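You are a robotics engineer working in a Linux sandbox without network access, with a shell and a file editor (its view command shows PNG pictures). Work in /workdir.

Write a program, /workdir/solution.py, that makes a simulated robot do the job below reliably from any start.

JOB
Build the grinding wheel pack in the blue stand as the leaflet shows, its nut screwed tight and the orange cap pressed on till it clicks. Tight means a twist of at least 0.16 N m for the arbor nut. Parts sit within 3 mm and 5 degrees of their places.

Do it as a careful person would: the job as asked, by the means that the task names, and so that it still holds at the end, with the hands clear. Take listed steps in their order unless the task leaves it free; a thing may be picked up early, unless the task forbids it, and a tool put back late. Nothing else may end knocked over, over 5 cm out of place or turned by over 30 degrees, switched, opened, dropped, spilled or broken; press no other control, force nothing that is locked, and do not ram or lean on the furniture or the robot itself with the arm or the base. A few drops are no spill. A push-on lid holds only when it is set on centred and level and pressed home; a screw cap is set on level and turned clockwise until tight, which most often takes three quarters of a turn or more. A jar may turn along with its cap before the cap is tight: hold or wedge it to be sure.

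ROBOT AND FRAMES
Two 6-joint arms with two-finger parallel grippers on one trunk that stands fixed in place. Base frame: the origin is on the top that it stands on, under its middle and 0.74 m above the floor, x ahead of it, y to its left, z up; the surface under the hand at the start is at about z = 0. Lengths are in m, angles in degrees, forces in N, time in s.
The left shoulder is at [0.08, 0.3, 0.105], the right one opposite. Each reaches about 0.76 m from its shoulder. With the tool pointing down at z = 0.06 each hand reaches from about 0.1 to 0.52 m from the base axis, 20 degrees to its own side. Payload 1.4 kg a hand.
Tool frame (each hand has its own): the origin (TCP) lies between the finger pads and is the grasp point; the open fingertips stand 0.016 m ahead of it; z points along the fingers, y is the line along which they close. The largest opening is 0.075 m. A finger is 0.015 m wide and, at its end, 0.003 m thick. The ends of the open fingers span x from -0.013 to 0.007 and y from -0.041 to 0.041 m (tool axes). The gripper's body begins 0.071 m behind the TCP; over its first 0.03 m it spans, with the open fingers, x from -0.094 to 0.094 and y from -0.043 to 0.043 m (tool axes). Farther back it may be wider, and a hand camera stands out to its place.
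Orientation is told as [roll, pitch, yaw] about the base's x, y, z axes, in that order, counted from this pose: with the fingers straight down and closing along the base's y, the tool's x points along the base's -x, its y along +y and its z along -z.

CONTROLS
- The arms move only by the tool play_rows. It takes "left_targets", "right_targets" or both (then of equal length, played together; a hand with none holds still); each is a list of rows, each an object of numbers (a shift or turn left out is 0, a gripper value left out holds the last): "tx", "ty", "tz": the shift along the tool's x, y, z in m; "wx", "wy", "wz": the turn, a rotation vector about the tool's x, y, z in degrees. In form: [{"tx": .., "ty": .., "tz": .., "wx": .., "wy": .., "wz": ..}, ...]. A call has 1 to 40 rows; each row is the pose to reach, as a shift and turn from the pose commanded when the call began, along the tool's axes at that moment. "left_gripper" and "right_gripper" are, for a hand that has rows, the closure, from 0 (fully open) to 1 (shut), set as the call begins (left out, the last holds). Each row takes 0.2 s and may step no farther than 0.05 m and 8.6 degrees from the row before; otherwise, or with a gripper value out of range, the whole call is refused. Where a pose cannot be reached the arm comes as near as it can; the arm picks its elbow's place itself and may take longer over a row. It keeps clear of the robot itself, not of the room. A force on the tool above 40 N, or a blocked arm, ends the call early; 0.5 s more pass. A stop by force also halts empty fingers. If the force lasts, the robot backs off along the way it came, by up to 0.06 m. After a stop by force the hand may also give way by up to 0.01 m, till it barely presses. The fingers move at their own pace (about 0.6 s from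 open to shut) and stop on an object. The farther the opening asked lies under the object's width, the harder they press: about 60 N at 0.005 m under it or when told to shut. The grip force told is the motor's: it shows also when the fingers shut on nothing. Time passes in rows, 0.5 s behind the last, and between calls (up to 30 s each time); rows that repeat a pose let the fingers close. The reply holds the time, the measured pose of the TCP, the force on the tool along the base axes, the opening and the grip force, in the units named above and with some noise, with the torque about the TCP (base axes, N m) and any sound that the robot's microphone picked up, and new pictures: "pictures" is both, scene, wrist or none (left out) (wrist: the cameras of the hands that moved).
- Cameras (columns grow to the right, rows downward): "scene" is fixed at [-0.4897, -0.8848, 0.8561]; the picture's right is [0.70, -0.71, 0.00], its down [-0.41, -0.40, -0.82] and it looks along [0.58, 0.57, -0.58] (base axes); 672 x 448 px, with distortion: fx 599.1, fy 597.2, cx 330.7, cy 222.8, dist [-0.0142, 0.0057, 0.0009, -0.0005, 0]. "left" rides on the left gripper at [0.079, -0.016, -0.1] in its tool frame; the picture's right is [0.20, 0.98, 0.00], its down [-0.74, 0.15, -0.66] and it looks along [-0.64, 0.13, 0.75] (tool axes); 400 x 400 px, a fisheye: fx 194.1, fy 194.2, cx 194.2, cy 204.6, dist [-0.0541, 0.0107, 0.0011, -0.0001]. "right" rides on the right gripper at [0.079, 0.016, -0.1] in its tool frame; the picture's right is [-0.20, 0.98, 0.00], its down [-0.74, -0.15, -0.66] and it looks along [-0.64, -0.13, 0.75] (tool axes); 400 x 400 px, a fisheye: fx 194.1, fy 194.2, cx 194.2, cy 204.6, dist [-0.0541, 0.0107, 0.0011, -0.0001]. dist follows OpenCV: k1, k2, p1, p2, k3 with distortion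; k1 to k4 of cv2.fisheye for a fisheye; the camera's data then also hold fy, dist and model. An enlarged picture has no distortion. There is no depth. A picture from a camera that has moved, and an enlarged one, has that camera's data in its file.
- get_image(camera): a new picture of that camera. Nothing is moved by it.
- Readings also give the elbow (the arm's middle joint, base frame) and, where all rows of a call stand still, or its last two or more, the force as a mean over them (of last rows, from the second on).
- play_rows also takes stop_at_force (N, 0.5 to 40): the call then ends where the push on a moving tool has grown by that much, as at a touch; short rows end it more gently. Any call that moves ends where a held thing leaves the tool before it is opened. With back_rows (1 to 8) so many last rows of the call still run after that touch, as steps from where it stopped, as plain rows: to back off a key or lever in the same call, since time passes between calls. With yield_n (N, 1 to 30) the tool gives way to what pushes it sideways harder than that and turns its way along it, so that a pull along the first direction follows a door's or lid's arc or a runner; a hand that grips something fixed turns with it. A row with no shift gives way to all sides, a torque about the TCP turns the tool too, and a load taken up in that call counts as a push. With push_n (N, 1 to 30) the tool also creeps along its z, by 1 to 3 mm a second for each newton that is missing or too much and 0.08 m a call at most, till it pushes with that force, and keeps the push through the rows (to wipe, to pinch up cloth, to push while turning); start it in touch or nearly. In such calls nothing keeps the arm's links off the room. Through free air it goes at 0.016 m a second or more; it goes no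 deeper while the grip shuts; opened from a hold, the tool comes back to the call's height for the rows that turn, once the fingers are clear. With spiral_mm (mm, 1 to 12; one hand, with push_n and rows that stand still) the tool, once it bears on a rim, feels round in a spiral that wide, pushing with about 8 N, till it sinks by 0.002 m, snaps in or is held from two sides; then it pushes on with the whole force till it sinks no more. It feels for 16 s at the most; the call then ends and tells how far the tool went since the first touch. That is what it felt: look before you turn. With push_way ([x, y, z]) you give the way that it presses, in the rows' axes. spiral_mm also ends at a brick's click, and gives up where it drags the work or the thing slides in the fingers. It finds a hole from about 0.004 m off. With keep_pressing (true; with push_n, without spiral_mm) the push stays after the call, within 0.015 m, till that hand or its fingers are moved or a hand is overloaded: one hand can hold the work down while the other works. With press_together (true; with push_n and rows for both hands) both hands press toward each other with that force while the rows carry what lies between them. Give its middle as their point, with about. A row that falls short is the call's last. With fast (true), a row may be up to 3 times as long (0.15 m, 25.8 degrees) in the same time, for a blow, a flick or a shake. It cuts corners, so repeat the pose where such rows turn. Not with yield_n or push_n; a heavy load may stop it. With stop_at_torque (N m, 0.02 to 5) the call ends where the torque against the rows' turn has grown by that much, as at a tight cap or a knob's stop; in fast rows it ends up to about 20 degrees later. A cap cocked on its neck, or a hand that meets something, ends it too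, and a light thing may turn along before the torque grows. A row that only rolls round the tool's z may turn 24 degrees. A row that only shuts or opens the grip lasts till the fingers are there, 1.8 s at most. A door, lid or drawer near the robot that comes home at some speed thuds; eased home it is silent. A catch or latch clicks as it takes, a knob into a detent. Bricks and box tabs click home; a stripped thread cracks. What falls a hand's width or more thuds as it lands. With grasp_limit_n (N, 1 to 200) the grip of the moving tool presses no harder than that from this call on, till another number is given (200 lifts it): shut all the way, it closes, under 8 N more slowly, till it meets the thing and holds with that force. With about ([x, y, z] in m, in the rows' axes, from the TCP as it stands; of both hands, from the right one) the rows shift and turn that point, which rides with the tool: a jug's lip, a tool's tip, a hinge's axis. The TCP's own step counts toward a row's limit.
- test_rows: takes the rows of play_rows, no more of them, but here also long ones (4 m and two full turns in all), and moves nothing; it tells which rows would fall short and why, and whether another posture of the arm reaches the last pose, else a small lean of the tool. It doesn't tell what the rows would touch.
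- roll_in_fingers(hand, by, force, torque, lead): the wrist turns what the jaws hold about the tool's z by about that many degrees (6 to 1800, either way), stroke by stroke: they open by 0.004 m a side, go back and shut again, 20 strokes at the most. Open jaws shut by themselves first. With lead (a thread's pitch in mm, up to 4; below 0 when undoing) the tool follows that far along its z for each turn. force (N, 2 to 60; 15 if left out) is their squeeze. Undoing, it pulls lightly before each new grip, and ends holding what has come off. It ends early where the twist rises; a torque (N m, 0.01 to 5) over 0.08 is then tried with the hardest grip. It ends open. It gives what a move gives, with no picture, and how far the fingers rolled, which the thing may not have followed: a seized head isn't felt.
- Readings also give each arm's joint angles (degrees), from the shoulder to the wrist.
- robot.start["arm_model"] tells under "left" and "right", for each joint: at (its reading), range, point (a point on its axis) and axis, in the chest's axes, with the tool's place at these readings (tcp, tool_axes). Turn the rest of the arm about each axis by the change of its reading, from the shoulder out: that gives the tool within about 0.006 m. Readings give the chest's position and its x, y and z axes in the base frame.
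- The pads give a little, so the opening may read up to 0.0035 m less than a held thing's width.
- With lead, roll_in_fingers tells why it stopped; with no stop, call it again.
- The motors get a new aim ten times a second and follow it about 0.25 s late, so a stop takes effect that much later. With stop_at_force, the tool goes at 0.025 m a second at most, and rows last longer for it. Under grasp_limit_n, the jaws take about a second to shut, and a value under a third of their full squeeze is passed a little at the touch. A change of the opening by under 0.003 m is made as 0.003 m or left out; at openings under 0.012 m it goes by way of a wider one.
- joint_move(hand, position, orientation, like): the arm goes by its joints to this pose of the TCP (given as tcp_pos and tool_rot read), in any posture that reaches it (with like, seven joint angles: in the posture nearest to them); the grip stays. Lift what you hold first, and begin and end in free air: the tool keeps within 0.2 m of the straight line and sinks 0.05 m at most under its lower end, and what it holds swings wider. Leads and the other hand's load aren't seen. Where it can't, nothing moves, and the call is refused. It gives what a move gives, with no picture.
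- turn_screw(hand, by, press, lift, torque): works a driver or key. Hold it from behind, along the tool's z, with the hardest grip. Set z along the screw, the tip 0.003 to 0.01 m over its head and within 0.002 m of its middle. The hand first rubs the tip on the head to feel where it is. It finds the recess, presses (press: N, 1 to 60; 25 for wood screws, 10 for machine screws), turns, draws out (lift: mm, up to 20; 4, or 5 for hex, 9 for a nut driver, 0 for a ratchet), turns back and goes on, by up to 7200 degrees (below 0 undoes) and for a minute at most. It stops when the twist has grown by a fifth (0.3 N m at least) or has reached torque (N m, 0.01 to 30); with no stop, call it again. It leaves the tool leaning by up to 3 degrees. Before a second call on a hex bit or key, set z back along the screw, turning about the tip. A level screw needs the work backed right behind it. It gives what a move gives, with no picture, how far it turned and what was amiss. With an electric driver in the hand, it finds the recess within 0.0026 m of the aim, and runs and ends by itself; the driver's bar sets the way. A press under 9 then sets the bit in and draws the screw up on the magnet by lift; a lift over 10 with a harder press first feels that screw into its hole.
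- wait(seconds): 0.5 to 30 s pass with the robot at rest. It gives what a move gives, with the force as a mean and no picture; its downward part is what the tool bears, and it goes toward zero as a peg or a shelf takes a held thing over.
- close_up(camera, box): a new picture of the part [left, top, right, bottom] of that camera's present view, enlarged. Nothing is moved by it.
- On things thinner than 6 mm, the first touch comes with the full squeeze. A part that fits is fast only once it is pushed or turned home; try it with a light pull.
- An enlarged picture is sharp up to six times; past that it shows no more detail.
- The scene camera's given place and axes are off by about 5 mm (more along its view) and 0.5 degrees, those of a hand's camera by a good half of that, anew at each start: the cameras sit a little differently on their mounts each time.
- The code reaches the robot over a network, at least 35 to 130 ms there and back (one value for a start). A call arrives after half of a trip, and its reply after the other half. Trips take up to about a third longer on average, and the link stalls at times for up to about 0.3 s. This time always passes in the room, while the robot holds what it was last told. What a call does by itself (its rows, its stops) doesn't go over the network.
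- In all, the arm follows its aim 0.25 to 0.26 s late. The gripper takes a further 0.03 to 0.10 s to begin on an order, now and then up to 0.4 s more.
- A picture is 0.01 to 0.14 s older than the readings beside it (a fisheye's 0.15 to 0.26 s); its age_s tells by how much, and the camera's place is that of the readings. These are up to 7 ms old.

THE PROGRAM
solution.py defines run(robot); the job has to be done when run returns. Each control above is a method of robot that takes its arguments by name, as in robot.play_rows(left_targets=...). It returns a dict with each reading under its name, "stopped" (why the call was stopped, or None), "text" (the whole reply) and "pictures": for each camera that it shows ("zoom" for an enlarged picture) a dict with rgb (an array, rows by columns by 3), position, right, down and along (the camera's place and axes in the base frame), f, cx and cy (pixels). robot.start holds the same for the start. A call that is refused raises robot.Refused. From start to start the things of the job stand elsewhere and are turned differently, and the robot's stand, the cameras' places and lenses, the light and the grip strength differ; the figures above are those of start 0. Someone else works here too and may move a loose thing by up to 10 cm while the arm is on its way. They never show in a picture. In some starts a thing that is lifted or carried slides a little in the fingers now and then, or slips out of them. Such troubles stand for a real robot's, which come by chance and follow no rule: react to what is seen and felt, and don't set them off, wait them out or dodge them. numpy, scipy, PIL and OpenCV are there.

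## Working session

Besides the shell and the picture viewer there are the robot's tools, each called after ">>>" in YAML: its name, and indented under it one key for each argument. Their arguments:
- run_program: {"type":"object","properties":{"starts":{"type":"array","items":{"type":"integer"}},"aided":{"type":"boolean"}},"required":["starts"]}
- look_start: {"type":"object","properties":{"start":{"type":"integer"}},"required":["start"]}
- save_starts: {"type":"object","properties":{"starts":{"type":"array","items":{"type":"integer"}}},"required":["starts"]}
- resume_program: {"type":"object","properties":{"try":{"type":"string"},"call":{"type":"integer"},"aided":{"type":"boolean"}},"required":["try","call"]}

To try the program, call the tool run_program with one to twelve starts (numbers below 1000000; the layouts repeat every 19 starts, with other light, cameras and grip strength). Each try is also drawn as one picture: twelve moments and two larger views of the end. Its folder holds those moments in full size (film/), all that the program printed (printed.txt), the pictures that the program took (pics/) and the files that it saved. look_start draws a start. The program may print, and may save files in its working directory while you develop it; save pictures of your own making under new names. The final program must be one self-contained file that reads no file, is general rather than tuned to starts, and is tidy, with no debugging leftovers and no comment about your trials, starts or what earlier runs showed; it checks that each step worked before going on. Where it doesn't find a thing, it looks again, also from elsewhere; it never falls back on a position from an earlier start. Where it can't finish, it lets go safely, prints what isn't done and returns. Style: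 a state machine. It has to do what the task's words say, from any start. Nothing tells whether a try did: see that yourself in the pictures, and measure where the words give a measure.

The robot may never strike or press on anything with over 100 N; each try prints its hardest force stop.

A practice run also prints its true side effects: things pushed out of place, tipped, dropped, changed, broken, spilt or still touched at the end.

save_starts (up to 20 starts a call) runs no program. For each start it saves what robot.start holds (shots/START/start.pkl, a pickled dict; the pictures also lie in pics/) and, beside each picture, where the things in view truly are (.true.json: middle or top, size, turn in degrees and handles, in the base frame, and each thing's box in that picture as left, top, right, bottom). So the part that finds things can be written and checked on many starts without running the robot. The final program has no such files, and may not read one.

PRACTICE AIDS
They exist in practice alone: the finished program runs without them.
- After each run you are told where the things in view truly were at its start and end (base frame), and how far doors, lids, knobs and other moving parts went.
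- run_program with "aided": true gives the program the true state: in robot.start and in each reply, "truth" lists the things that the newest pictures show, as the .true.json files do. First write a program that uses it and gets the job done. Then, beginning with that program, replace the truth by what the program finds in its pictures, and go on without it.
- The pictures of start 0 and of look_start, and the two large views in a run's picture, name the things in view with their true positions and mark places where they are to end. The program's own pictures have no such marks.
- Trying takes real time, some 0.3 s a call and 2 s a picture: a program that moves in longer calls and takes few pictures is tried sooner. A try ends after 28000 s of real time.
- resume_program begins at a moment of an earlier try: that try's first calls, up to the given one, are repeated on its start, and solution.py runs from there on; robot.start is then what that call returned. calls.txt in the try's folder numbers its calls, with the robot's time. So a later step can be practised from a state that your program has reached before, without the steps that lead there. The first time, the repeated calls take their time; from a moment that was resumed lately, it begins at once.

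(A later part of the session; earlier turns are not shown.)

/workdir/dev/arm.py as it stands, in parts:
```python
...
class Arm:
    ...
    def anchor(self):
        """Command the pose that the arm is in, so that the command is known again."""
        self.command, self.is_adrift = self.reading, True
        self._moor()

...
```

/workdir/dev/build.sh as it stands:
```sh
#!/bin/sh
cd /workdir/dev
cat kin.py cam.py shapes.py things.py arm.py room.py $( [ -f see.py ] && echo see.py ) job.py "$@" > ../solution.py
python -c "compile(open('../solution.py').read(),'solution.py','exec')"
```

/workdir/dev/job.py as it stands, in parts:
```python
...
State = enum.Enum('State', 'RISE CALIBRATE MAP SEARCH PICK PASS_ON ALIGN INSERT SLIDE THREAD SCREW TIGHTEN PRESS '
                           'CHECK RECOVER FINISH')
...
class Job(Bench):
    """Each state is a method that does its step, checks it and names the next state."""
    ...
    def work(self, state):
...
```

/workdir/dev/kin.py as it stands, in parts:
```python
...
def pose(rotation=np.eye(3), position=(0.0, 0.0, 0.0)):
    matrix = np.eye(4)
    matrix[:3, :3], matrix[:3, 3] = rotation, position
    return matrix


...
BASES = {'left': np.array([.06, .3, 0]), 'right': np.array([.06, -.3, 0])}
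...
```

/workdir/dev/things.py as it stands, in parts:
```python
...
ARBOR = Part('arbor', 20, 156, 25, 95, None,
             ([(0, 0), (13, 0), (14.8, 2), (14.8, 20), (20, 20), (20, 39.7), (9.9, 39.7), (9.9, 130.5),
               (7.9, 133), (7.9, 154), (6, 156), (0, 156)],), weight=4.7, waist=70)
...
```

```bash
cd /workdir/dev && cat mkres.py; echo ------; cut -c1-200 res.py; echo ------; cat res2.py; sed -n 125,136p ../runs/064_start116/calls.txt; sed -n 100,120p ../runs/060_start128/calls.txt; cat ../runs/060_start128/printed.txt | head
```

```text
import sys,pickle,glob
d=sorted(glob.glob(f'/workdir/runs/{sys.argv[1]}'))[-1]; S=pickle.load(open(d+'/states.pkl','rb')); n=int(sys.argv[2]); name,txt=S[n]
open('res.py','w').write(f"""
def _run(robot):
    _G['n']={n}
    job=_undump({txt!r},robot); state=State[{name.upper()!r}]
    for k,v in dict(catches=0,height=0.,turn=0.,failed=None,trouble='',vain_searches=0,is_fast=False).items(): job.__dict__.setdefault(k,v)
    return job.work(state)
    while state is not State.FINISH: state=getattr(job,state.name.lower())()
""")
print(d,n,name)
------

def _run(robot):
    _G['n']=331
    job=_undump('eJztWwlUU9e6RkYFtU51wClVa22FGAIIQWVjrUbligJqqYoY4MBJDAkmAWSyiAJiU2vhKOp1wrEtWrFaR3THEbXOgPOIKKggdahjW98+w04CSQD72vvWeutmsTiHf/9n/98/7Ok7Ic12URSwYj5amwi5mtLajFaGU5lU4MezqVSqn9ZOpQxXaij
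    for k,v in dict(height=0.,turn=0.,failed=None,trouble='',vain_searches=0,is_fast=False).items(): job.__dict__.setdefault(k,v)
    return job.work(state)
    while state is not State.FINISH: state=getattr(job,state.name.lower())()
def _work(s,state):
    arm=s.arm
    def show(tag): print(tag,arm.reply['time_s'],'cmd',np.degrees(arm.command),'read',np.degrees(arm.reading),arm.reply['left_joint angles'],arm.reply['left_tcp_pos'])
    def waits():
        for k in range(2): arm._read(arm.robot.wait(seconds=.5)); show(' w')
    show('start'); print(np.degrees(bend(arm.errors,arm.q)),np.degrees(arm.drag)); waits()
    _pl=Arm.play
    def pl(a,c,*x,**k): print(np.degrees(np.array(c))[:,1:4].T); _pl(a,c,*x,**k)
    Arm.play=pl
    for dz in (.03,-.025):
        arm.glide(raised(arm.tool,dz)); show('glide'); waits()
Job.work=_work
------

def _run(robot):
    job=_undump('eJztWwdYU8n2pyOCiL3vRleFtyiSIE2QwXoFdlHERXctkMANNzEkmAKKZbEAosEaey+su+vqYnl2mVjfAyyIDduKioqrK2vv+p9bJgmQAL7nvvd9/+/l8yPj3DNzfufMOWdmflzS7RZN7m3FfLS28TKVTmsbrhDpMnVRf5uqm6zz0NoJlUkq3WidB4UE+iiTTB7ZKxUihVpHOUdYoU6tnUqSQOq0djJSrGa+5CodGmQXIyFTTUbZKhNF6LFcISd1hoFpaGBLuSYpeYJXbLxCSXolaWRqiVCpFE7QaV1ilWS8Qq5SKzXxat1CndaekdRpHeUJrMhCNFOGrp+1SJelG6rziLCOsMnQUe209gnqCckkPcRGEqDLnsk+tdVaB+siIyPDP6AP8yPCSq0TZfdzm2fNugJ/61C31l6siBfKdFRbqgOthfrcVEdnrY3YZGbKw+y8PvSnHxUqpj8DqVBmXod4Uq5WkhYm9kHDsDgzfKGEHWafpEggZch4sURFkRNojydIVGoz09ix0/DejEo69n77Zui+Njvvxr0M0EO+wfqA/VDQvV/7+zf92kJmWju1QpZgbpIIu0xmmvSTb7usa/+yEP5CRaQEaO8CnVfpV7lLyoHfyaDIM/PPgc7LG2m2DKgEtxpbtxg85jhwaT1qVOShfJBStrJJ7sEzwCduwcH8tUvh62tpFW0ry8HShx02HPSugKEbr+e7riwCVrV+/gTcYiiFSchn4ch9ihRSSYcmjR0FE9UySmufqBRK5DoitEnheDc6pm1i5Sg2NCJtQ9q+2CSFRm7WVQYrO3+mHHn0RgEoCn7z+Oy6u/DagZeZ/ovKoSzu3XPZ0x0g49cjouMxlWDRsa/aX994BES9i7ow4rIelO2/51yRNg96bi5zWtJ7BPC8ccszxeY27B54ktfkiwrww7qC4Mdr9sJ6WelAKpUKZFtNoK3ZNdWLTleI3jwUg59aBRxP2BgDUyq9Tv8eNx/e+n0INcYpA76d0muf7Z5F4Nu5lcmuU9aCubs9c4oTVfs7ZX3Xqf/eEDDJN+h8+Pk4MMep3aXgZi9Dvr9+huw9TwieZLU/3V3TfH/O63Yrll0mgVY5o8LD82uwYOmoPpkjvwFl7u9n5F0ZDFbuj6b4o0YC7Yz3pxNTR4No6y6ZT7OjgLtnUaNjia9DXo2d2PlZcwr8mPL96JSlUjgrb0y/4oBeQB7fbdCGAX1YM+0SlMJEc/Ef4cCuRpy/rtntu34ZcN65ou+GBGuhTa5dwWXlYjhn+pd9Nh9bAlOjXcYs65YDmw3/54vCTjNgm37PJy84ORUs+WB39kpQKmjkbFU0rHMWyIyryNOmLgZvHk1fM7PlXBDUuWx17P0MDkayUKnWRWrtKDoFIrX2CjVFKlHtohwNZYtyplyiqEao5kkSKRRBjdFTN+PT5ij4qFbmM9ndQmGhulnOfHMFg/L/uEpBhRhrBBX675UHiqgtZ7aHeAifnywEeS/ctLMO3gUhri0DeojKwcKfpkWFrToHvr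UrHXZlUCXI1Pu/zX5yDEY1iPpT0wXCI888Rs09fAbOnRI7sEy+EGwrmbSid345+CFnwNtrIyvg6RfRt3JXnKhXZaAiqTnU4NE6KopeiqFEaAvCqgw9paLp9KeG1Yb/b9Zzctd2LITv/jHjzpI1d+GHWT0aHlxQDpNt7t475LQTNGm+eN346Eow2+ntjUXbj8BVHprxpZ6HoPc699fXvpwHbj5d2OFZXhuwr/zLD552t6G6o+jp4o4VIPxgeN7iufXLeWqk5WTf39Qqw25LNkjacOr1gPtpsEnTtO+fv9TC6cXB04e3Qkn/rLLE1WMNiHamHsyaK4Z+/UfkB50LCDrW4Cr/m8+DQavhVE7Y1XgQFHJ1wm/HhqF5xIUThSKwMguOnbowYP+arUdSPf6RADomhR0KnvIN+L1Vp2uKnWFgbUrf4YsaDgMDxzr2bTJQBFpEhr/JeD8G3Ovdv88Y7RhgfXvJmal7wuG0kIL3bZ/7g/DVAw5N7p0CVrzevtK5sB94er3rCcHMdqx9otry/JzDqokjZVnwdm7Idf2FbNi8wbfjVp+YDaW9ro37vP8iGDMy95Fn5wWweenjZi+FU+Ah6/gil28zwM7577/+4vJkMH3FaOdHR7PBwVEH/EsrF4FnFd9N+nqfDrRLdLro2WYWi0ASSUkjqbGUE9o7ZJL4sSq0M6CEJpNlE5iTiaNKrUhOJukSYKcmx6t1I17ZWFmpJUlkrKoXj+/L9xI0pA83ser45NhkBeob6e0l8PcL6Mbz9vLx9+5Jfwt6Bo7mpBQKWaxSoWbE/LrxugsCvLy78fiBXn6cBP1PoYwnkQSfftQdaWB+4ilSlWhnRxMpx2lIZhpWB9+H+SnA00jkiaQyNlGY3At1e/v7st2JSgmyRolVoAFsv1Qhkat5QnmijKRN6M73Z7UGePnS0yIcgQK6x5/pCOR7+XfjCbz4nDJSJlKk0sOQpDefsTiA+fLx9UUyTHms6qBANL478804SsD39zPIGV3Ep5XRIAIYaYNIFR8FMt5Bvuzp5Y0FaviIQePN6DIAqukitr+Gj7y5B9Wd5M3C4xt95EP/9A+k0QQE0D+RaVgddhKSFPjzOfMDAxk3+fXkpHiMDhVPKJMpUnlCnlqjlPOEIoVGzUP7D4/2jbuKl8ZTiGnbBd5shPh406bHU6RKzUMulqglCjmriQHGrQnf2xcLCcczFrARhsVGd+OG8Kt34N7R6FzlwMY+Ok6J7jA7jNbFNP7pWwEBzuxuNeJmG5IAF3eu91npCglw+npQwnftfyG1jarkASt+i9mifAh9MFv9iFCfZfRnORbHC86K/8lJwSfcOPieQSImtU1qpAg7ZGPaDWJr84kE0G+42LB38kYC5O+Jup/x2R5S27havugIsIOdV9u0Zs6gp3tZbJwu06BgdOn52BpBOosTF3UidLjLCfQ5SYRGr+V6Yh5wPVYnmAapNUkpZj44RPR1yaOf3iKvvrkrm91vMQEu7H327Y7iycg7VVKLNfWsjUvYvjG+BDzb2H1/jwfDCVB0OarNKcdYUutaNcNY+ZccOL2ARUBAbjkM8lW9z/magK9YPxChbuwMpLZpzexjx3AuI8BOvA578QK7VU9GE/83M5OQOoM7sboaKwDLsEnuVjVWIJRrRLPRi1agK9sABRiSs0nCsvhX6Nv63bzfHvmUP/eY3VQFCuyI45sqV20ntT0+Mm+ZCUPHYIRxoZzvXKumLyNmgA0Y9f26E2Af7b+0GyhMjJlMy1ZJDMM43CCrzlZdrurjGnIkqbVH92w1RSti7v9y+r6ldRYqRQolT6UWyhN0hqsrg6SEiUFAwB27Bqwr1E8nwJKcwXQJILmbPSN1iM7AqAcmjU0oOVGGklrbCcJUHaHnlgvtvRKZmt6aG4oVCjq2kmPTqrkID9XQZ+9zWlcUNfIEFFU8BqWOusCovIgyaNFUBwKWLlQfkE55TQAWYFOSKq1aKQyNIy9OXWqZ5UlSlwn9Nywe6kqEFXWVkZ8mZywjwLHP6IryOdbfUEkm8FTJwnjSoPtUjF1rpBVFEXbKrDX5Kf/cGYh1r8WZbmjMYEHQukPD0qvrTsdiC1gQWHfjRHRp4YllQjUvlSJJGQZQyju6IvfWMAIcfEIjOFQDwJbt3V1j7NqYNEwA6MX1BuAskmnIatafn08p83jHCFjsRo/6mQDz2NGWrZ/D1WhauaiG5w3KcWhxypskKklSzhORKaSsmv19sv0jjv+IdqNRHs8Ozx1FAO0vDfhd703AEH5h/2vSmMmGCQNhuN4iBB3nploW3xdM+mM+hQIPj/moxRda1df3bskaZbKM5MVrkqtaX9KeMQrtEPRO3IBv4l9Lq88s2dGVDAIxDyNoxiKAcQbEt+OQZ7/CCBpNIJkyWNUBR7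igN1RnkJnlSe9Vlh2wGAsg58dWX39j5mMxTr2LSClUqXipQhVl1H5pBB11jwm4jjWJAMlVo28Dvc6vrpg00rEA0h5jWTsW47Q7sUVRrlFj1cXn3qF0W08Adr1HmASVpZJTJeoMK9+0uuqlnBiOOjWlJIUJvHi0iWKz6dImX0rAgiudim/H9a0RdcvZ/5o0TJIulDDo7sCtOYXL5kouc7DT2cXmiRRCZQLWfi6Q9vpZVPAsRFwxPo0d5w4VYBUbeuaLrdFyLMZpd0jQqNTGxS6hV+TNXQJcZXahySa7j2O8QilnKUJ2zyylS2L0S9TAlnFhTbJV61Y0Kv+tCFBGB0WnM0YTmMdF3GELlGFNOGXYpGcW3A2d2Dpf69F2Tb5xyegtldnECPArGxZaZ0WqPLY6vPP0sJQCAvzGqiXAEFN4daA3pPw1PA2X2uzjYjz6Br1z9h5nnJzUOskkpCpWkUzKEcST7HNc3ZmyUnWpz7O7HwGO0sG+rogAk6qW1ppLbYhEc6XVuNRYjFPuKCOFYhlpyK6b3FpD1j9D0WHCgXb2Wqz4MntiIgCzFKJIBIWu/R7P2cS2rBiLaUhtg2RJPDrSoaPWZJ1G60hnGTpZmGEpHVh2xrvniSWdW2umwYZZg7YOziyA6W1/1M8W/wzKbjRyFDf/BzweKuq7PHo5FLsMKfLJjWE5R9uqp18UqklJ9NHKspofV6b4JA+OgVM0MblrThTBgq4nnJu65YGACivfy1kFsEz8yv6Hp1Nh/PAZA5J/1bJqnCSqWGGCUiJW67I1IioXWf6DearjtSnV4RPoFWiW6vBhqQ6W6PDvaZHp8Ke/+IFevjWZDm+aT+jOMAzdmWu8BaaDvccK2Mv8J2M6+DWYjp4mTEcAzXQI/mWmw1vgx9z1ewYwsAW+fF+zTEdPlgyihX19TEgKo5MELN1AQxR4+VqkOrx9sJNokL6fjO3wFbBUS4CXADuKoV2Qo/gM3eFvke5gsQh8WUf5cbTRx3EdPhzXIfivcB3CSczd2CzXsfUO/+XaeehqwZSZreh0+fPJ1dPLu9bBdQTh67MPe6w2z3Xc4aql3poT1xtu25a4jhn4FJGPtwzu1v1XcB1tOFRmuA7ukQnXwfI1RKg1vmn/u1xHwcOiNy3+ribgb/QNzcYFFW36hiX93gLX8Rx7Mxh7M1zL0S7muI5QO84YiG/MuKcWrmM19jp2P/zpL+Q69OEqzDZxgWVcgRhMcURnYq6jG0vx1MZ1cKdpdE/DG+GFwuGbMg+7k1qvj0tb1occw0Hox2DX/Y/q+IRUh1RtjQZVZzukKai3DsJDOh7LWOY8pGnW9NJxJ3HpRPS/CCvpJDzQLPnBIjK9AhvRWKZAjGgsX4RZNJgIqYHG7I2YRVODETFCskyKGCFZ5kU4B4k/HlIVjsQIxzJNUpuH8KWEgyOysF5mKRMWjhnWxMRHFokTIyjL3AkHijvjWwZlSqLUGkQWqZSPCCKOUPmYFavJrBgxWSZXaosifFnkMHEUC4upmQGTeaKFxVSNazECsky31OYkTKVwSxZrPo6MlciUemEBVWVfjHgsEzBGPJY5GA5PTF14TMkYFo8JH2MEY5mSqa0oVo9n0whqagaMKT3DxbMJQ2PiGoskjRGNZZ6Gix3CFE0HY+yYJWxYNJg1MYni/xEnfxlxwlV9U+7EpOpbpE+MIWCZQam9wBoD0pRK4bK1Cm1nxGOZuasND2blaj81GPEYWLxqDIvUH4laZj2Of3lz2YhWZ0Fjqx8Dozadg1ZvuzwSnc8Fff8W/MOBXQXwnTx5wuFNq2Gl9Yx9ti02MC8rSUNoSPi0LQW1KtjbhZg/SXsWhGyJmrnh5nlo5d/F5cWlxWBMfvhXIP8EnN2jIDDlZibcSN28ujp+GatgIJqS5lOS0IlOqEzSUUlaB8at7Juytbxq5NXaS7HuViX4Z6lTojjs74ZXm8BKv81u5HncD7Ecfn64S0nD5y7HLLwK9SfuTzf/3CjHvAhTC77pjtPOzLlWCR5LDvgPUO02vLrk17K90+bJ53A/wHL4eYWiz+GOs89aeNXp4/ChCOGIP9qdtaHNOhXaxvl9JXh0aL1PV+FiA5peBSL9loO/4X6I5fDzB2/0+8qIPZ8ErdBQW0czL0nb95Up4sfSLzzXhryaJsNn+r2u/Aa/VH/lzSj3W0r+mrY9rlmMgz2fZdyP2rO6fq/M1cBnyyZFa6ufH5V8LUoHbhc3JPduuNswKz0qO0s3VUdZSV+gHPgXjTygpOb/Mem0RSMF3yUEXR/8Vxs5s/lW4kbaDBBHK8v55EZG3khDCs78l41M/2uNDMnuE3e7uMSikZd5eWit/1NG6sNcbDyzdn1qI71QRrb/7tx/OSexkcXrBux68m7npzbys0unXkTfOv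//20jXqYv6zZZdtGjknU5XXk2RXv0PGflnFD3ftppGkloH+lV0Zkupn8GWtu1BKwJLgnZetLhtd+i3dk3x7lKLG2EbuxjX7ttz/k2DsYH4G89qMFiotWfpttps/GJ+8bGAF5VgeUjLzJ7bNxkwSdxat3rmVwJWsP0Qy+Hn4X+Ivmr7x466Nvs6PtxfZtgJx0tU9N8IyCbQvxWkf08piWhQx+pM/H2kc/mHStB880n5L+OsQPmmbY9bdNXAOU7u216tv2Tol69aG0wiuTWHtyyLuTET6JdoI3qXr4ecPO6H97LeEmFIzmrW0vHNPQfVb3UkEU51wMx4lOia/q4SzLta6jFuvwJGBO7fon6zFNofWNhr/vtiQ3/0yrym/KSHQN5sTZP3Z87CSW/uOTfQrQWcPO4HpTmtO26TPgRW90Zd2pg7o74wbeqA2efM7l4PkfUd3W++BpfuhgQ1/EKz+WoyDFir2dlMV2rof9pt+fvrSG76kLK2zdelgP62E96d7n8QcPK4H/q+jwo8RXvzgvaCZsqU+sJ0qANmf/mXvM7ImxHz3rblzxoHhwx6snrstuWgXevMRlGxJYb+oolN+HOjHoKnYPXu2ePPgSG/ro/pFXAWcPKQ64eNfw+K2hH5EOjf3laXH0yrL0y7OmDmBvMa0LE5PNjzyjDVzZBJ411zxO4a0GeO9eQNM0sN/V3eNzz3BMkduuZ5xf7eWDhzU4HNXdFpwMlDrh8U9vK8ehHJ6aepL9tVjK8vTMc6YD7aDXRv0bRhN3nXL13+M/+PwjvhWUtGg8stWgW+7nfU0C8SSEt2oJP+iQgX9xWBC0DOfY+tqV3KICcPuX4Y/ftP4jz6RpBevri/9mF+PWFa1wFzRNj8ykg0revrNuRW65ag1aWWl1ue1sHng9re8LpyytC/aYaDfA8yp38n+83+99NBIl/mkD2nFHLyuB9+OLlktCMNc9HyLCqw3t60rQNmixHjfu2O1L9bNv+a9OHrkKCBj6Y/ssqB06Z08zrz4byhv9PwlT0fI7nEmeqcvruSADncN9vHrRhy8rgf+v/aqPxzJJduy9dHrhDVF6Z9HTDjhmZsPo+mFSzaM7RovD201W0dxnNIg0/LYCfhg1OG/oPN2hyIQnIxGa2dd4tnwSVdMpqtKj6L5XE/6CBenehOx2ZwRO/RHVX1hVnnaWPrvCG90bSbPVfYH+7qCv94sHxh3t3ZAG++uH+Bba+wvyM5Ia/k8LiwqQBvvpw85Prhgm2Fyx6jRdf358VV3Pm+vjAb1gHz6Kbmh35+ex+8GxfdavDQLPhNns2bXfbXwanny0YNLLxk6J/j6zspC+2fj19d3ft59g9g/F3XE6MdC7E85Prh0GthvQVP7wOrlF3t+pQk1QumRuskE6rUsSqSlJtsntLvbaysuB1Kmsm26W1AmsO26Vor1bFtuqBJV7BtumpI17NtOjWlP7FtOv6leWybDjLpbrZNr6Q0n23T7pIeQ22N1pH5s1Aygf5bUkcKnUNkzJsx9mqlhOuMF6rpX0zSv6pzoEjmTwCNv6+1o38tavJ/B7FQws7gqFYqNCIZiZqNUoQSObJbqMQTOUpUsWLkDPrNHK//A6fXHOw=',robot)
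    for a in job.arms: a._read(robot.start)
    arm=job.arm=job.arms[1]; job.arms[0].anchor()
    arm.command=arm.reading+np.radians([.7,.5,.9,-1.3,.4,.9])
    placed=pose(position=[.3737,-.3872,.0052]); job.lying.pop(ARBOR); job.handled=ARBOR
    arm.part,arm.hold=ARBOR,inverse(arm.tool)@placed
    try: job.lift(Grasp(arm,ARBOR,arm.bearing(placed[:3,3]),np.radians(30),0.,0.),placed); state=State.ALIGN
    except Setback as e: print('SB',e); job.failed,job.trouble,state=State.PICK,e,State.RECOVER
    return job.work(state)
Job.slide=lambda s: State.FINISH
125 217.3 s close_up
126 217.8 s close_up
127 219.4 s play_rows
128 220.8 s play_rows
129 220.8 s close_up
130 223.5 s play_rows
131 225.1 s play_rows
132 226.5 s play_rows
133 227.9 s play_rows
134 228.0 s close_up
135 229.8 s play_rows
136 231.2 s play_rows
100 198.2 s play_rows
101 198.2 s close_up
102 198.7 s close_up
103 200.4 s play_rows
104 200.4 s close_up
105 202.9 s play_rows
106 204.9 s play_rows
107 206.4 s play_rows
108 208.0 s play_rows
109 209.8 s play_rows
110 212.4 s play_rows
111 212.5 s close_up
112 212.6 s close_up
113 212.8 s close_up
114 215.1 s play_rows
115 215.1 s get_image
116 215.2 s close_up
117 215.7 s close_up
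118 216.7 s close_up
119 217.2 s close_up
120 218.2 s close_up
Setback with the arbor: the arbor is not on the stand
Not done (the arbor was not found): arbor, first red spacer, gold flat wheel, blue spacer, green bevel wheel, second red spacer, purple cup wheel, yellow spacer, brass washer, arbor nut, orange cap
```

```bash
cd /workdir/dev && python mkres.py 064_start116 131 && echo "Bench.to_do=property(lambda s:PACK[len(s.mounted):2])" > only2.py && ./build.sh debug.py res.py only2.py
```

```text
/workdir/runs/064_start116 131 align
```

>>> resume_program:
  try: "064_start116"
  call: 131
  aided: true

```text
start 116: the program ran to its end; ended at 337 s after 73 calls; force stops 0; side effects: none; picture: runs/065_start116/film.png
truly, at the start (base frame, m): arbor stand middle [0.315, 0.148, 0.023], turned -87.0 degrees; grinding arbor middle [0.363, -0.195, 0.087], turned -90.0 degrees; red spacer middle [0.334, -0.054, 0.013], turned -11.0 degrees; gold flat wheel middle [0.322, 0.278, 0.013], turned 12.0 degrees; blue spacer middle [0.258, -0.284, 0.008], turned 41.0 degrees; green bevel wheel middle [0.363, 0.455, 0.014], turned -90.0 degrees; red spacer middle [0.176, -0.047, 0.005], turned -46.0 degrees; purple cup wheel middle [0.096, 0.475, 0.009], turned 66.0 degrees; yellow spacer middle [0.47, -0.243, 0.011], turned 22.0 degrees; brass washer middle [0.169, 0.247, 0.004], turned -109.0 degrees; arbor nut middle [0.471, 0.53, 0.006], turned 165.0 degrees; thread cap middle [0.279, -0.195, 0.016], turned 103.0 degrees; wheel board middle [0.32, 0.37, 0.007], turned -90.0 degrees; leaflet middle [0.557, 0.134, 0.133], turned -94.0 degrees; spacer board middle [0.32, -0.11, 0.015], turned -90.0 degrees; duster middle [0.286, 0.642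, 0.023], its own corners [[0.331, 0.68, 0.001], [0.387, 0.584, 0.002], [0.283, 0.656, 0.058], [0.262, 0.745, 0.001]], 23% lying open
truly, at the end (base frame, m): arbor stand middle [0.315, 0.148, 0.023], turned -87.0 degrees; grinding arbor middle [0.315, 0.148, 0.103], turned -44.0 degrees; red spacer middle [0.334, -0.054, 0.013], turned -11.0 degrees; gold flat wheel middle [0.322, 0.278, 0.013], turned 12.0 degrees; blue spacer middle [0.258, -0.284, 0.008], turned 41.0 degrees; green bevel wheel middle [0.363, 0.455, 0.014], turned -90.0 degrees; red spacer middle [0.314, 0.148, 0.07], turned -50.0 degrees; purple cup wheel middle [0.096, 0.475, 0.009], turned 66.0 degrees; yellow spacer middle [0.47, -0.243, 0.011], turned 22.0 degrees; brass washer middle [0.169, 0.247, 0.004], turned -109.0 degrees; arbor nut middle [0.471, 0.53, 0.006], turned 165.0 degrees; thread cap middle [0.278, -0.195, 0.016], turned 103.0 degrees; leaflet middle [0.557, 0.134, 0.133], turned -94.0 degrees; duster middle [0.286, 0.642, 0.023], its own corners [[0.331, 0.68, 0.001], [0.387, 0.584, 0.002], [0.283, 0.656, 0.058], [0.262, 0.745, 0.001]], 23% lying open; wheel board middle [0.32, 0.37, 0.007], turned -90.0 degrees; spacer board middle [0.32, -0.11, 0.015], turned -90.0 degrees
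setback 175 slide first red spacer : the first red spacer caught on its way down
Setback with the first red spacer: the first red spacer caught on its way down
setback 183 slide first red spacer : something holds the hand back
Setback with the first red spacer: something holds the hand back
Traceback (most recent call last):
  File "solution.py", line 2068, in run
    try: _run(_Robot(robot))
         ~~~~^^^^^^^^^^^^^^^
  File "solution.py", line 2092, in _run
    return job.work(state)
           ~~~~~~~~^^^^^^^
  File "solution.py", line 1726, in work
    self.finish()
    ~~~~~~~~~~~^^
  File "solution.py", line 2054, in g
    _G['job']=s; _p('==',name,s.part.name if len(s.mounted)<len(PACK) else '')
                              ^^^^^^
  File "solution.py", line 1313, in part
    return self.to_do[0]
           ~~~~~~~~~~^^^
IndexError: list index out of range

calls 204 cpu 16
```

```bash
cd /workdir && grep -v "fit#.*arbor m 0.[0-6]" runs/065_start116/log.txt | cut -c1-230 | head -130
```

```text
[131 0s] == align arbor
[132 226s]     move l 1 miss [ 1.4 -1.3 -1.1 -0.4 -0.5 -0.1] lead [-0.1  0.9 -1.3  2.   0.9 -0.8] F [-2.5  2.2 -8.8] T [0.02, -0.21, 0.02] z 174.0
[133 228s]     move l 1 miss [ 3.2 -1.6  4.6 -0.6 -0.8  0.2] lead [-0.   0.8  2.1 -0.2 -0.4 -0.5] F [ 1.1 -1.   4.3] T [0.21, 0.18, -0.05] z 173.7
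[134 228s]   fit#40 arbor m 0.72 at [294.1 157.9  44.9] tilt 5.0 moved [-2.9  1.4 -1.9 -1.2 -1.6 -0.1] | vs truth [-7.9  2.6 -0.4] tilt 4
[134 228s]   fit#41 arbor m 0.71 at [294.1 157.9  44.7] tilt 5.3 moved [-2.1  0.8  5.9 -1.1 -1.3  0. ] | vs truth [-7.5  2.4 -0.7] tilt 4
[134 228s]   fit#47 arbor m 0.70 at [293.8 158.   44.9] tilt 5.5 moved [ 3.7 -2.7 -3.2 -3.1 -4.6  0.1] | vs truth [-7.6  2.5 -0.5] tilt 4
[134 228s]     colour arbor 0.93
[134 228s] == align arbor
[135 234s]     move l 1 miss [ 0.2 -0.4 -2.7  0.3  0.1  0.1] lead [-0.4 -1.3  0.2 -1.1 -0.4  0.9] F [ 3.7 -1.2 -2.6] T [-0.02, 0.09, 0.04] z 189.7
[136 236s]     move l 1 miss [-0.2  0.9 -3.9  0.4  0.5  0.2] lead [ 0.5 -1.4  1.1 -1.2  1.1  0.9] F [ 3.2 -3.9 -0.2] T [0.02, 0.02, 0.1] z 182.4
[137 236s]   fit#50 arbor m 0.71 at [304.1 152.6  52.9] tilt 1.3 moved [-0.8 -0.4 -0.2 -0.1  0.8  0. ] | vs truth [-6.3  1.9 -0.2] tilt 0
[137 236s]   fit#73 arbor m 0.71 at [304.1 152.6  53. ] tilt 1.1 moved [-0.8 -0.2 -8.1 -0.1  0.6 -0.2] | vs truth [-6.6  2.  -0. ] tilt 0
[137 236s]   fit#74 arbor m 0.71 at [304.1 152.6  52.9] tilt 1.3 moved [-0.8 -0.4 -0.2 -0.1  0.8  0. ] | vs truth [-6.3  1.9 -0.2] tilt 0
[137 236s]   fit#75 arbor m 0.71 at [304.2 152.6  52.7] tilt 1.5 moved [-0.7 -0.5  7.6  0.   1.   0.2] | vs truth [-6.   1.7 -0.3] tilt 0
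[137 236s]   fit#88 arbor m 0.73 at [304.  152.7  52.9] tilt 1.4 moved [13.3 -8.8 -2.6 -4.2 -6.  -0. ] | vs truth [-6.3  1.9 -0.1] tilt 0
[137 236s]     colour arbor 0.90
[138 236s]   fit#100 stand m 0.87 at [307.  150.7   0.8] tilt 0.1 moved [ 0.9 -0.1  0.8 -0.1 -0.   0.2] 
[138 236s] == insert arbor
[139 242s]     move l 1 miss [-0.8  0.2 -1.6  0.2  0.3 -0.2] lead [-0.5 -1.4  1.2 -1.4  0.1  0.8] F [ 4.6 -2.3 -0.4] T [0.01, 0.1, 0.09] z 178.8
[140 242s]   fit#101 stand m 0.85 at [306.  150.5   0.5] tilt 0.0 moved [-1.  -0.2  0.5  0.   0.  -0.2] 
[141 245s]     move l 7 miss [ 1.2 -0.9  0.1  0.1  0.1 -0.2] lead [-0.5 -1.5  1.6 -1.4 -0.7 -0.4] F [ 5.  -2.  -1.1] T [0.02, 0.04, -0.04] z 160.9
[142 246s]     move l 2 miss [ 1.2 -0.9 -0.8 -0.  -0.1 -0.1] lead [-0.4 -1.3  1.2 -0.8 -0.6 -0.9] F [ 5.3 -1.8 -0.3] T [0.02, 0.05, -0.08] z 155.3
[145 251s]     grip (0.0, 8) gap 19.5 7.6
[146 252s]     grip (0.023, 8) gap 23.2 0.1
[147 254s]     grip (0.05,) gap 50.5 0.1
[147 254s] == check arbor
[148 257s]     move l 6 miss [-1.1  1.  -2.7  0.3  0.5 -0.1] lead [-0.3  0.7 -1.3  1.3 -0.4 -0.3] F [-2.7  2.5 -4.7] T [-0.07, -0.1, 0.0] z 218.3
[149 257s]   fit#102 stand m 0.89 at [306.1 149.7   0.4] tilt 0.1 moved [ 0.1 -0.8  0.4 -0.1  0.1 -0. ] 
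[150 257s]     colour arbor 0.91
[150 257s]   note arbor [306.3 150.   25.4]
[150 257s] == pick first red spacer
[150 257s] == search first red spacer
[151 260s]     move l 10 miss [-1.2  1.8 -1.8  0.4  0.9  0.8] lead [-0.8  0.8 -1.3  1.1  0.1 -0.1] F [ 0.8  3.3 -5.6] T [-0.09, -0.02, -0.02] z 218.2
[153 260s]   fit#104 first red spacer m 0.91 at [173.4 -52.3   2.4] tilt 1.3 moved [  5.4 -10.3  -1.6  -1.3  -0.4  -0.5] | vs truth [-2.6 -5.2  2.4] tilt 0
[153 260s]     colour first red spacer 0.98
[153 260s]   note first red spacer [173.4 -52.3   2.4]
[153 260s] == pick first red spacer
[153 260s]   grasp right turn 0 lean 38 lift 0.0 0.0
[154 268s]     move l 24 miss [ 1.1  0.7  3.8  1.1 -0.1 -2. ] lead [ 0.8 -0.8 -0.6 -1.1 -0.9 -0.9] F [ 1.7 -0.9 -0.4] T [-0.12, 0.04, -0.12] z 253.8
[155 269s]     grip (np.float64(0.046),) gap 45.9 0.1
[157 273s]     move r 13 miss [-0.1 -0.6  0.5 -0.1  0.1 -0.1] lead [ 0.6 -0.9  1.  -1.5  1.2  0.9] F [3.1 2.6 1.2] T [-0.08, 0.08, 0.13] z 54.9
[158 273s]   fit#105 first red spacer m 0.91 at [172.8 -45.    0.7] tilt 0.7 moved [-0.6  7.2 -1.7  1.9  0.5  1.2] | vs truth [-3.2  1.9  0.7] tilt 0
[158 273s]     colour first red spacer 0.98
[158 273s]   note first red spacer [172.8 -45.    0.7]
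[158 273s]   grasp right turn 0 lean 38 lift 0.0 0.0
[160 275s]     move r 1 miss [ 0.5  0.1 -1.5 -0.7  0.  -0.3] lead [-0.8  0.4  1.4 -1.6 -1.5 -1.1] F [-2.   0.1  3.3] T [-0.11, 0.02, -0.06] z 51.1
[161 277s]     move r 4 miss [ 0.2 -2.  -2.8 -0.3  0.3 -0.1] lead [-0.5  0.6  0.9 -1.4 -1.2 -1. ] F [-1.2  1.2  3.4] T [-0.11, 0.02, -0.12] z 20.7
[162 277s]   fit#106 first red spacer m 0.78 at [172.9 -44.3   0.9] tilt 1.1 moved [ 0.1  0.8  0.2  0.5 -0.1 -0. ] | vs truth [-3.1  2.6  0.9] tilt 0
[162 277s]     colour first red spacer 0.97
[162 277s]   note first red spacer [172.9 -44.3   0.9]
[163 279s]     move r 1 miss [-0.3  0.5 -0.3 -0.  -0.   0.3] lead [ 0.5  0.6  1.1 -1.4  0.5  0.7] F [ 1.2 -0.6  2.6] T [-0.06, 0.05, 0.04] z 19.5
[164 281s]     grip (0.0,) gap 30.4 55.9
[165 283s]     move r 4 miss [ 1.8  2.5  2.6  0.6 -0.3 -0. ] lead [-0.4 -1.  -1.5  1.6  0.9  1. ] F [-0.5  0.4 -3.9] T [0.09, -0.07, 0.07] z 50.3
[166 283s]   fit#107 first red spacer m 0.79 at [174.1 -43.2  32.7] tilt 1.6 moved [-0.3 -0.5  0.8  0.1  0.  -0. ] | vs truth [-3.9  0.7  0.7] tilt 1
[166 283s]     colour first red spacer 0.96
[166 283s] == align first red spacer
[167 288s]     move r 16 miss [ 1.   0.4  8.1  1.1 -0.7 -0.2] lead [ 0.6  1.6 -1.3  1.5 -1.4  0.8] F [-4.1 -8.3 -6.5] T [0.03, -0.14, -0.02] z 224.8
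[168 290s]     move r 2 miss [ 0.7  1.7 -5.1 -0.1  0.2 -0.2] lead [ 0.6 -1.7  0.2 -0.6 -1.3 -0.5] F [2.9 3.9 2. ] T [-0.08, -0.01, -0.11] z 205.7
[169 290s]   fit#108 first red spacer m 0.84 at [306.8 151.5 187.9] tilt 0.3 moved [ 0.   0.2 -0.1 -0.1  0.1 -0. ] | vs truth [-8.2  2.5  1.9] tilt 1
[169 290s]     colour first red spacer 0.94
[170 290s]   fit#109 stand m 0.71 at [306.  153.4  -0.3] tilt 0.6 moved [-0.   3.6 -0.3  0.6  0.1  0.5] 
[170 290s] == slide first red spacer
[171 292s]     move r 1 miss [ 0.4  1.2 -0.7  0.2 -0.   0.1] lead [-0.4 -1.8  0.6 -0.7 -1.2 -1. ] F [5.6 9.6 4.7] T [-0.11, 0.0, -0.13] z 201.8
[172 293s]     move r 1 miss [ 0.5 -0.  -0.7  0.1 -0.1  0. ] lead [-0.2 -1.7 -0.4  1.8  0.1 -0.6] F [3.7 6.4 2.5] T [0.08, -0.01, -0.02] z 201.7
[173 293s]   fit#110 stand m 0.71 at [307.6 152.7  -1.2] tilt 0.7 moved [ 1.5 -0.7 -1.2  0.6  0.1 -0.1] 
[174 296s]     move r 7 miss [ 1.  -0.3 -1.5  0.  -0.  -0.1] lead [-0.5 -1.6  0.1 -0.4  1.2  0.2] F [2.1 4.4 0.4] T [0.0, 0.08, 0.07] z 182.2
[175 298s]     move r 6 miss [-0.9  1.5  9.3  0.9 -0.7  0.1] lead [ 0.3 -1.1  1.3 -1.   1.   0.8] F [5.7 6.1 5.5] T [-0.1, 0.07, 0.06] z 175.0
[175 298s] !! SETBACK the first red spacer caught on its way down
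[175 298s] == recover first red spacer
[176 300s]     move r 3 miss [ 0.  -1.2  3.   0.1 -0.1 -0. ] lead [ 0.4  1.5 -1.2  1.1  1.   0.9] F [ -4.  -10.1  -6.7] T [0.09, 0.01, 0.14] z 213.6
[176 300s] == align first red spacer
[177 302s]     move r 1 miss [-0.7 -0.5  2.4  0.5 -0.1  0. ] lead [ 0.6  2.1 -2.4  2.2  1.3  0.6] F [-4.8 -9.3 -6.4] T [0.06, -0.07, 0.07] z 219.2
[178 303s]     move r 2 miss [-0.4 -0.3  2.9  0.1  0.1  0. ] lead [ 0.6 -1.6  1.6 -1.6  1.4  0.3] F [3.9 5.  4.4] T [-0.04, 0.11, 0.06] z 213.6
[179 303s]   fit#111 first red spacer m 0.83 at [306.9 152.  195.9] tilt 0.2 moved [-0.3 -0.4  0.   0.1  0.  -0. ] | vs truth [-8.1  3.   1.9] tilt 1
[179 303s]     colour first red spacer 0.96
[180 303s]   fit#112 stand m 0.71 at [306.5 153.6  -0. ] tilt 0.6 moved [-1.1  0.9 -0.   0.6  0.   0.2] 
[180 303s] == slide first red spacer
[181 305s]     move r 2 miss [ 1.6  1.4 -6.2 -0.6  0.1 -0.2] lead [-0.2 -2.4  1.5 -1.3 -1.2  0.8] F [ 5.4 10.   5.3] T [-0.17, -0.03, 0.0] z 196.5
[182 307s]     move r 1 miss [-1.1 -3.4 -2.7 -0.7  0.3 -0. ] lead [-0.3 -2.1 -0.5  1.4 -1.3  0.8] F [ 2.2  2.4 -1.4] T [0.01, -0.16, 0.02] z 200.0
[183 308s]     move r 1 miss [-0.9  2.6  7.6  1.1 -0.5  0.2] lead [ 0.1  1.2 -1.2 -1.1 -1.2  0.8] F [-3.4 -7.6 -5.1] T [-0.16, -0.04, -0.03] z 210.3
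[183 308s] !! SETBACK something holds the hand back
[183 308s] == recover first red spacer
[183 308s] == align first red spacer
[184 310s]     move r 1 miss [-0.6 -0.9 -0.5 -0.2  0.   0. ] lead [ 0.5  1.9 -1.8  1.8  1.2 -1. ] F [-5.7 -9.8 -6.8] T [0.12, 0.07, 0.02] z 216.2
[185 311s]     move r 1 miss [ 0.5  0.6 -4.3 -0.6  0.2 -0. ] lead [ 0.1 -2.4  1.6 -1.4  0.1 -0.7] F [4.9 9.  5.3] T [-0.06, 0.09, -0.03] z 206.5
[186 311s]   fit#113 first red spacer m 0.84 at [306.3 152.9 188.8] tilt 0.8 moved [-0.7 -1.   0.1 -0.1  0.2  0. ] | vs truth [-7.7  3.   2.8] tilt 2
[186 311s]     colour first red spacer 0.95
[187 311s]   fit#114 stand m 0.71 at [306.4 153.3   0.2] tilt 0.6 moved [-0.  -0.3  0.2  0.6  0.1 -0.1] 
[187 311s] == slide first red spacer
[188 313s]     move r 1 miss [-0.4 -0.8  0.7  0.1 -0.2  0. ] lead [-0.6 -1.9  0.8 -1.  -1.3  0.5] F [3.8 8.1 4.3] T [-0.17, -0.02, -0.06] z 203.4
[189 313s]   fit#115 stand m 0.72 at [307.6 154.5  -0.8] tilt 0.8 moved [ 1.2  1.2 -0.8  0.8  0.1  0.1] 
[190 314s]     move r 1 miss [ 0.8  0.6 -1.   0.1 -0.   0.1] lead [-0.6  1.7 -1.2 -0.8 -1.2  0.9] F [-5.1 -6.  -3.8] T [-0.13, -0.03, -0.03] z 200.7
[191 314s]   fit#116 stand m 0.72 at [306.4 153.1  -1.9] tilt 0.6 moved [-1.2 -1.4 -1.9  0.6  0.1  0.1] 
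[192 316s]     move r 1 miss [-0.9 -1.4 -1.4 -0.4  0.3 -0. ] lead [ 0.6  0.3 -0.5  1.4 -0.2  0.8] F [-1.7 -4.5 -3.6] T [0.06, -0.1, 0.04] z 199.3
[193 317s]     move r 1 miss [ 0.   0.2 -0.1  0.1  0.1 -0.1] lead [ 0.6 -0.3 -0.5 -1.   0.2 -0.1] F [ 0.2 -1.8 -1.5] T [-0.06, 0.08, -0.01] z 200.5
[194 317s]   fit#117 stand m 0.72 at [306.3 153.7  -1.5] tilt 0.7 moved [-0.1  0.6 -1.5  0.7  0.1 -0. ] 
[195 320s]     move r 7 miss [ 0.3  0.1 -2.  -0.5  0.2  0.1] lead [ 0.6 -2.3  1.7 -1.6  1.1 -0.9] F [6.  8.2 4.9] T [-0.05, 0.16, -0.04] z 180.5
[196 322s]     move r 6 miss [ 0.5  1.9 -1.9  0.2 -0.3  0.1] lead [ 0.5 -1.8  0.6 -0.1  1.2  0. ] F [5.5 7.7 2.8] T [-0.05, 0.08, 0.07] z 162.6
[197 325s]     move r 6 miss [ 1.9  1.4 -0.3  0.2 -0.3 -0.2] lead [-0.2 -2.   1.3 -0.7  0.1  0.5] F [4.1 8.8 2.1] T [-0.12, 0.02, 0.01] z 146.2
[198 327s]     move r 6 miss [-0.4  2.7 -1.4  0.2 -0.2  0.1] lead [ 0.2 -2.   1.1 -0.4 -1.3  0.6] F [4.9 8.2 2.1] T [-0.13, -0.01, 0.0] z 127.1
[199 330s]     move r 6 miss [ 0.8  1.8 -0.8  0.4 -0.1  0. ] lead [-0.6 -1.8  0.8 -0.2 -1.2  0.2] F [4.2 8.4 2.1] T [-0.08, -0.02, -0.04] z 109.7
[200 332s]     move r 5 miss [ 0.7  2.3  3.4  0.7 -0.4 -0.1] lead [-0.4  0.4  1.3 -0.6 -0.3 -0. ] F [0.9 2.8 2.8] T [-0.03, -0.03, -0.04] z 100.9
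[201 334s]     grip (np.float64(0.046),) gap 46.2 0.0
[201 334s] == check first red spacer
[202 337s]     move r 10 miss [ 1.7 -1.2 -0.8 -0.3  0.2  0.1] lead [-0.1  1.4 -1.2  1.1 -0.1  0.3] F [-5.4 -8.5 -7.1] T [0.06, -0.09, -0.01] z 220.2
[203 337s]   fit#118 stand m 0.69 at [306.5 151.9  -1.8] tilt 0.4 moved [ 0.2 -1.8 -1.8  0.4  0.1 -0. ] 
[204 337s]   fit#119 first red spacer m 0.68 at [306.6 152.   64.2] tilt 0.6 moved [-0.   0.6  0.9 -0.1  0.4  0. ] | vs truth [-7.3  4.  -0.8] tilt 0
[204 337s]     colour first red spacer 0.99
[204 337s]   note first red spacer [306.6 152.   64.2]
```

```bash
cd /workdir/dev && cat > res3.py <<'EOF'

def _run(robot):
    start=dict(robot.start); start['pictures']={s:robot.get_image(camera=s)['pictures'][s] for s in BASES}
    start.update({k:v for k,v in robot.wait(seconds=.5).items() if k!='pictures'}); robot.start=start
    job=Job(robot); job.handled=ARBOR; job.last_seen[ARBOR]=pose(position=[.221,-.13,0])
    for a in job.arms: a.anchor()
    return job.work(State.CALIBRATE)
Job.slide=lambda s: State.FINISH
Job.finish=lambda s: None
EOF
./build.sh debug.py res3.py
```

```text
(no output)
```

>>> resume_program:
  try: "060_start128"
  call: 113
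  aided: true

```text
start 128: the program ran to its end; ended at 3113 s after 2291 calls; force stops 0; side effects: none; picture: runs/066_start128/film.png
truly, at the start (base frame, m): arbor stand middle [0.221, -0.13, 0.023], turned -97.0 degrees; grinding arbor middle [0.313, -0.445, 0.087], turned -90.0 degrees; red spacer middle [0.296, -0.585, 0.005], turned 154.0 degrees; gold flat wheel middle [0.185, 0.056, 0.013], turned -168.0 degrees; blue spacer middle [0.058, -0.464, 0.008], turned -158.0 degrees; green bevel wheel middle [0.306, 0.198, 0.014], turned -89.0 degrees; red spacer middle [0.346, -0.237, 0.013], turned -58.0 degrees; purple cup wheel middle [0.12, 0.162, 0.009], turned 142.0 degrees; yellow spacer middle [0.341, -0.089, 0.011], turned -76.0 degrees; brass washer middle [0.33, 0.071, 0.012], turned 165.0 degrees; arbor nut middle [0.221, 0.231, 0.014], turned 140.0 degrees; thread cap middle [0.198, -0.443, 0.016], turned -159.0 degrees; spacer board middle [0.27, -0.36, 0.015], turned -90.0 degrees; duster middle [0.236, 0.392, 0.023], its own corners [[0.281, 0.43, 0.001], [0.337, 0.334, 0.002], [0.233, 0.406, 0.058], [0.212, 0.495, 0.001]], 23% lying open; leaflet middle [0.507, -0.101, 0.133], turned -86.0 degrees; wheel board middle [0.264, 0.112, 0.007], turned -89.0 degrees
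truly, at the end (base frame, m): arbor stand middle [0.221, -0.13, 0.023], turned -97.0 degrees; grinding arbor middle [0.177, -0.399, 0.021], turned -104.0 degrees; red spacer middle [0.296, -0.585, 0.005], turned 154.0 degrees; gold flat wheel middle [0.185, 0.056, 0.013], turned -168.0 degrees; blue spacer middle [0.058, -0.464, 0.008], turned -158.0 degrees; green bevel wheel middle [0.306, 0.198, 0.014], turned -89.0 degrees; red spacer middle [0.346, -0.237, 0.013], turned -58.0 degrees; purple cup wheel middle [0.12, 0.162, 0.009], turned 142.0 degrees; yellow spacer middle [0.341, -0.089, 0.011], turned -76.0 degrees; brass washer middle [0.33, 0.071, 0.012], turned 165.0 degrees; arbor nut middle [0.221, 0.231, 0.014], turned 140.0 degrees; thread cap middle [0.185, -0.457, 0.016], turned -160.0 degrees; duster middle [0.236, 0.392, 0.023], its own corners [[0.281, 0.43, 0.001], [0.337, 0.334, 0.002], [0.233, 0.406, 0.058], [0.212, 0.495, 0.001]], 23% lying open; spacer board middle [0.27, -0.36, 0.015], turned -90.0 degrees; wheel board middle [0.264, 0.112, 0.007], turned -89.0 degrees
setback 301 pick arbor : no hand can get at the arbor
Setback with the arbor: no hand can get at the arbor
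setback 1018 pick arbor : no hand can get at the arbor
Setback with the arbor: no hand can get at the arbor
setback 1040 pick arbor : no hand can get at the arbor
Setback with the arbor: no hand can get at the arbor
setback 1170 pick arbor : the arbor is not where it was expected
Setback with the arbor: the arbor is not where it was expected
setback 1453 pick arbor : the arbor is not where it was expected
Setback with the arbor: the arbor is not where it was expected
setback 1812 pick arbor : no hand can get at the arbor
Setback with the arbor: no hand can get at the arbor
calls 2291 cpu 1744
```

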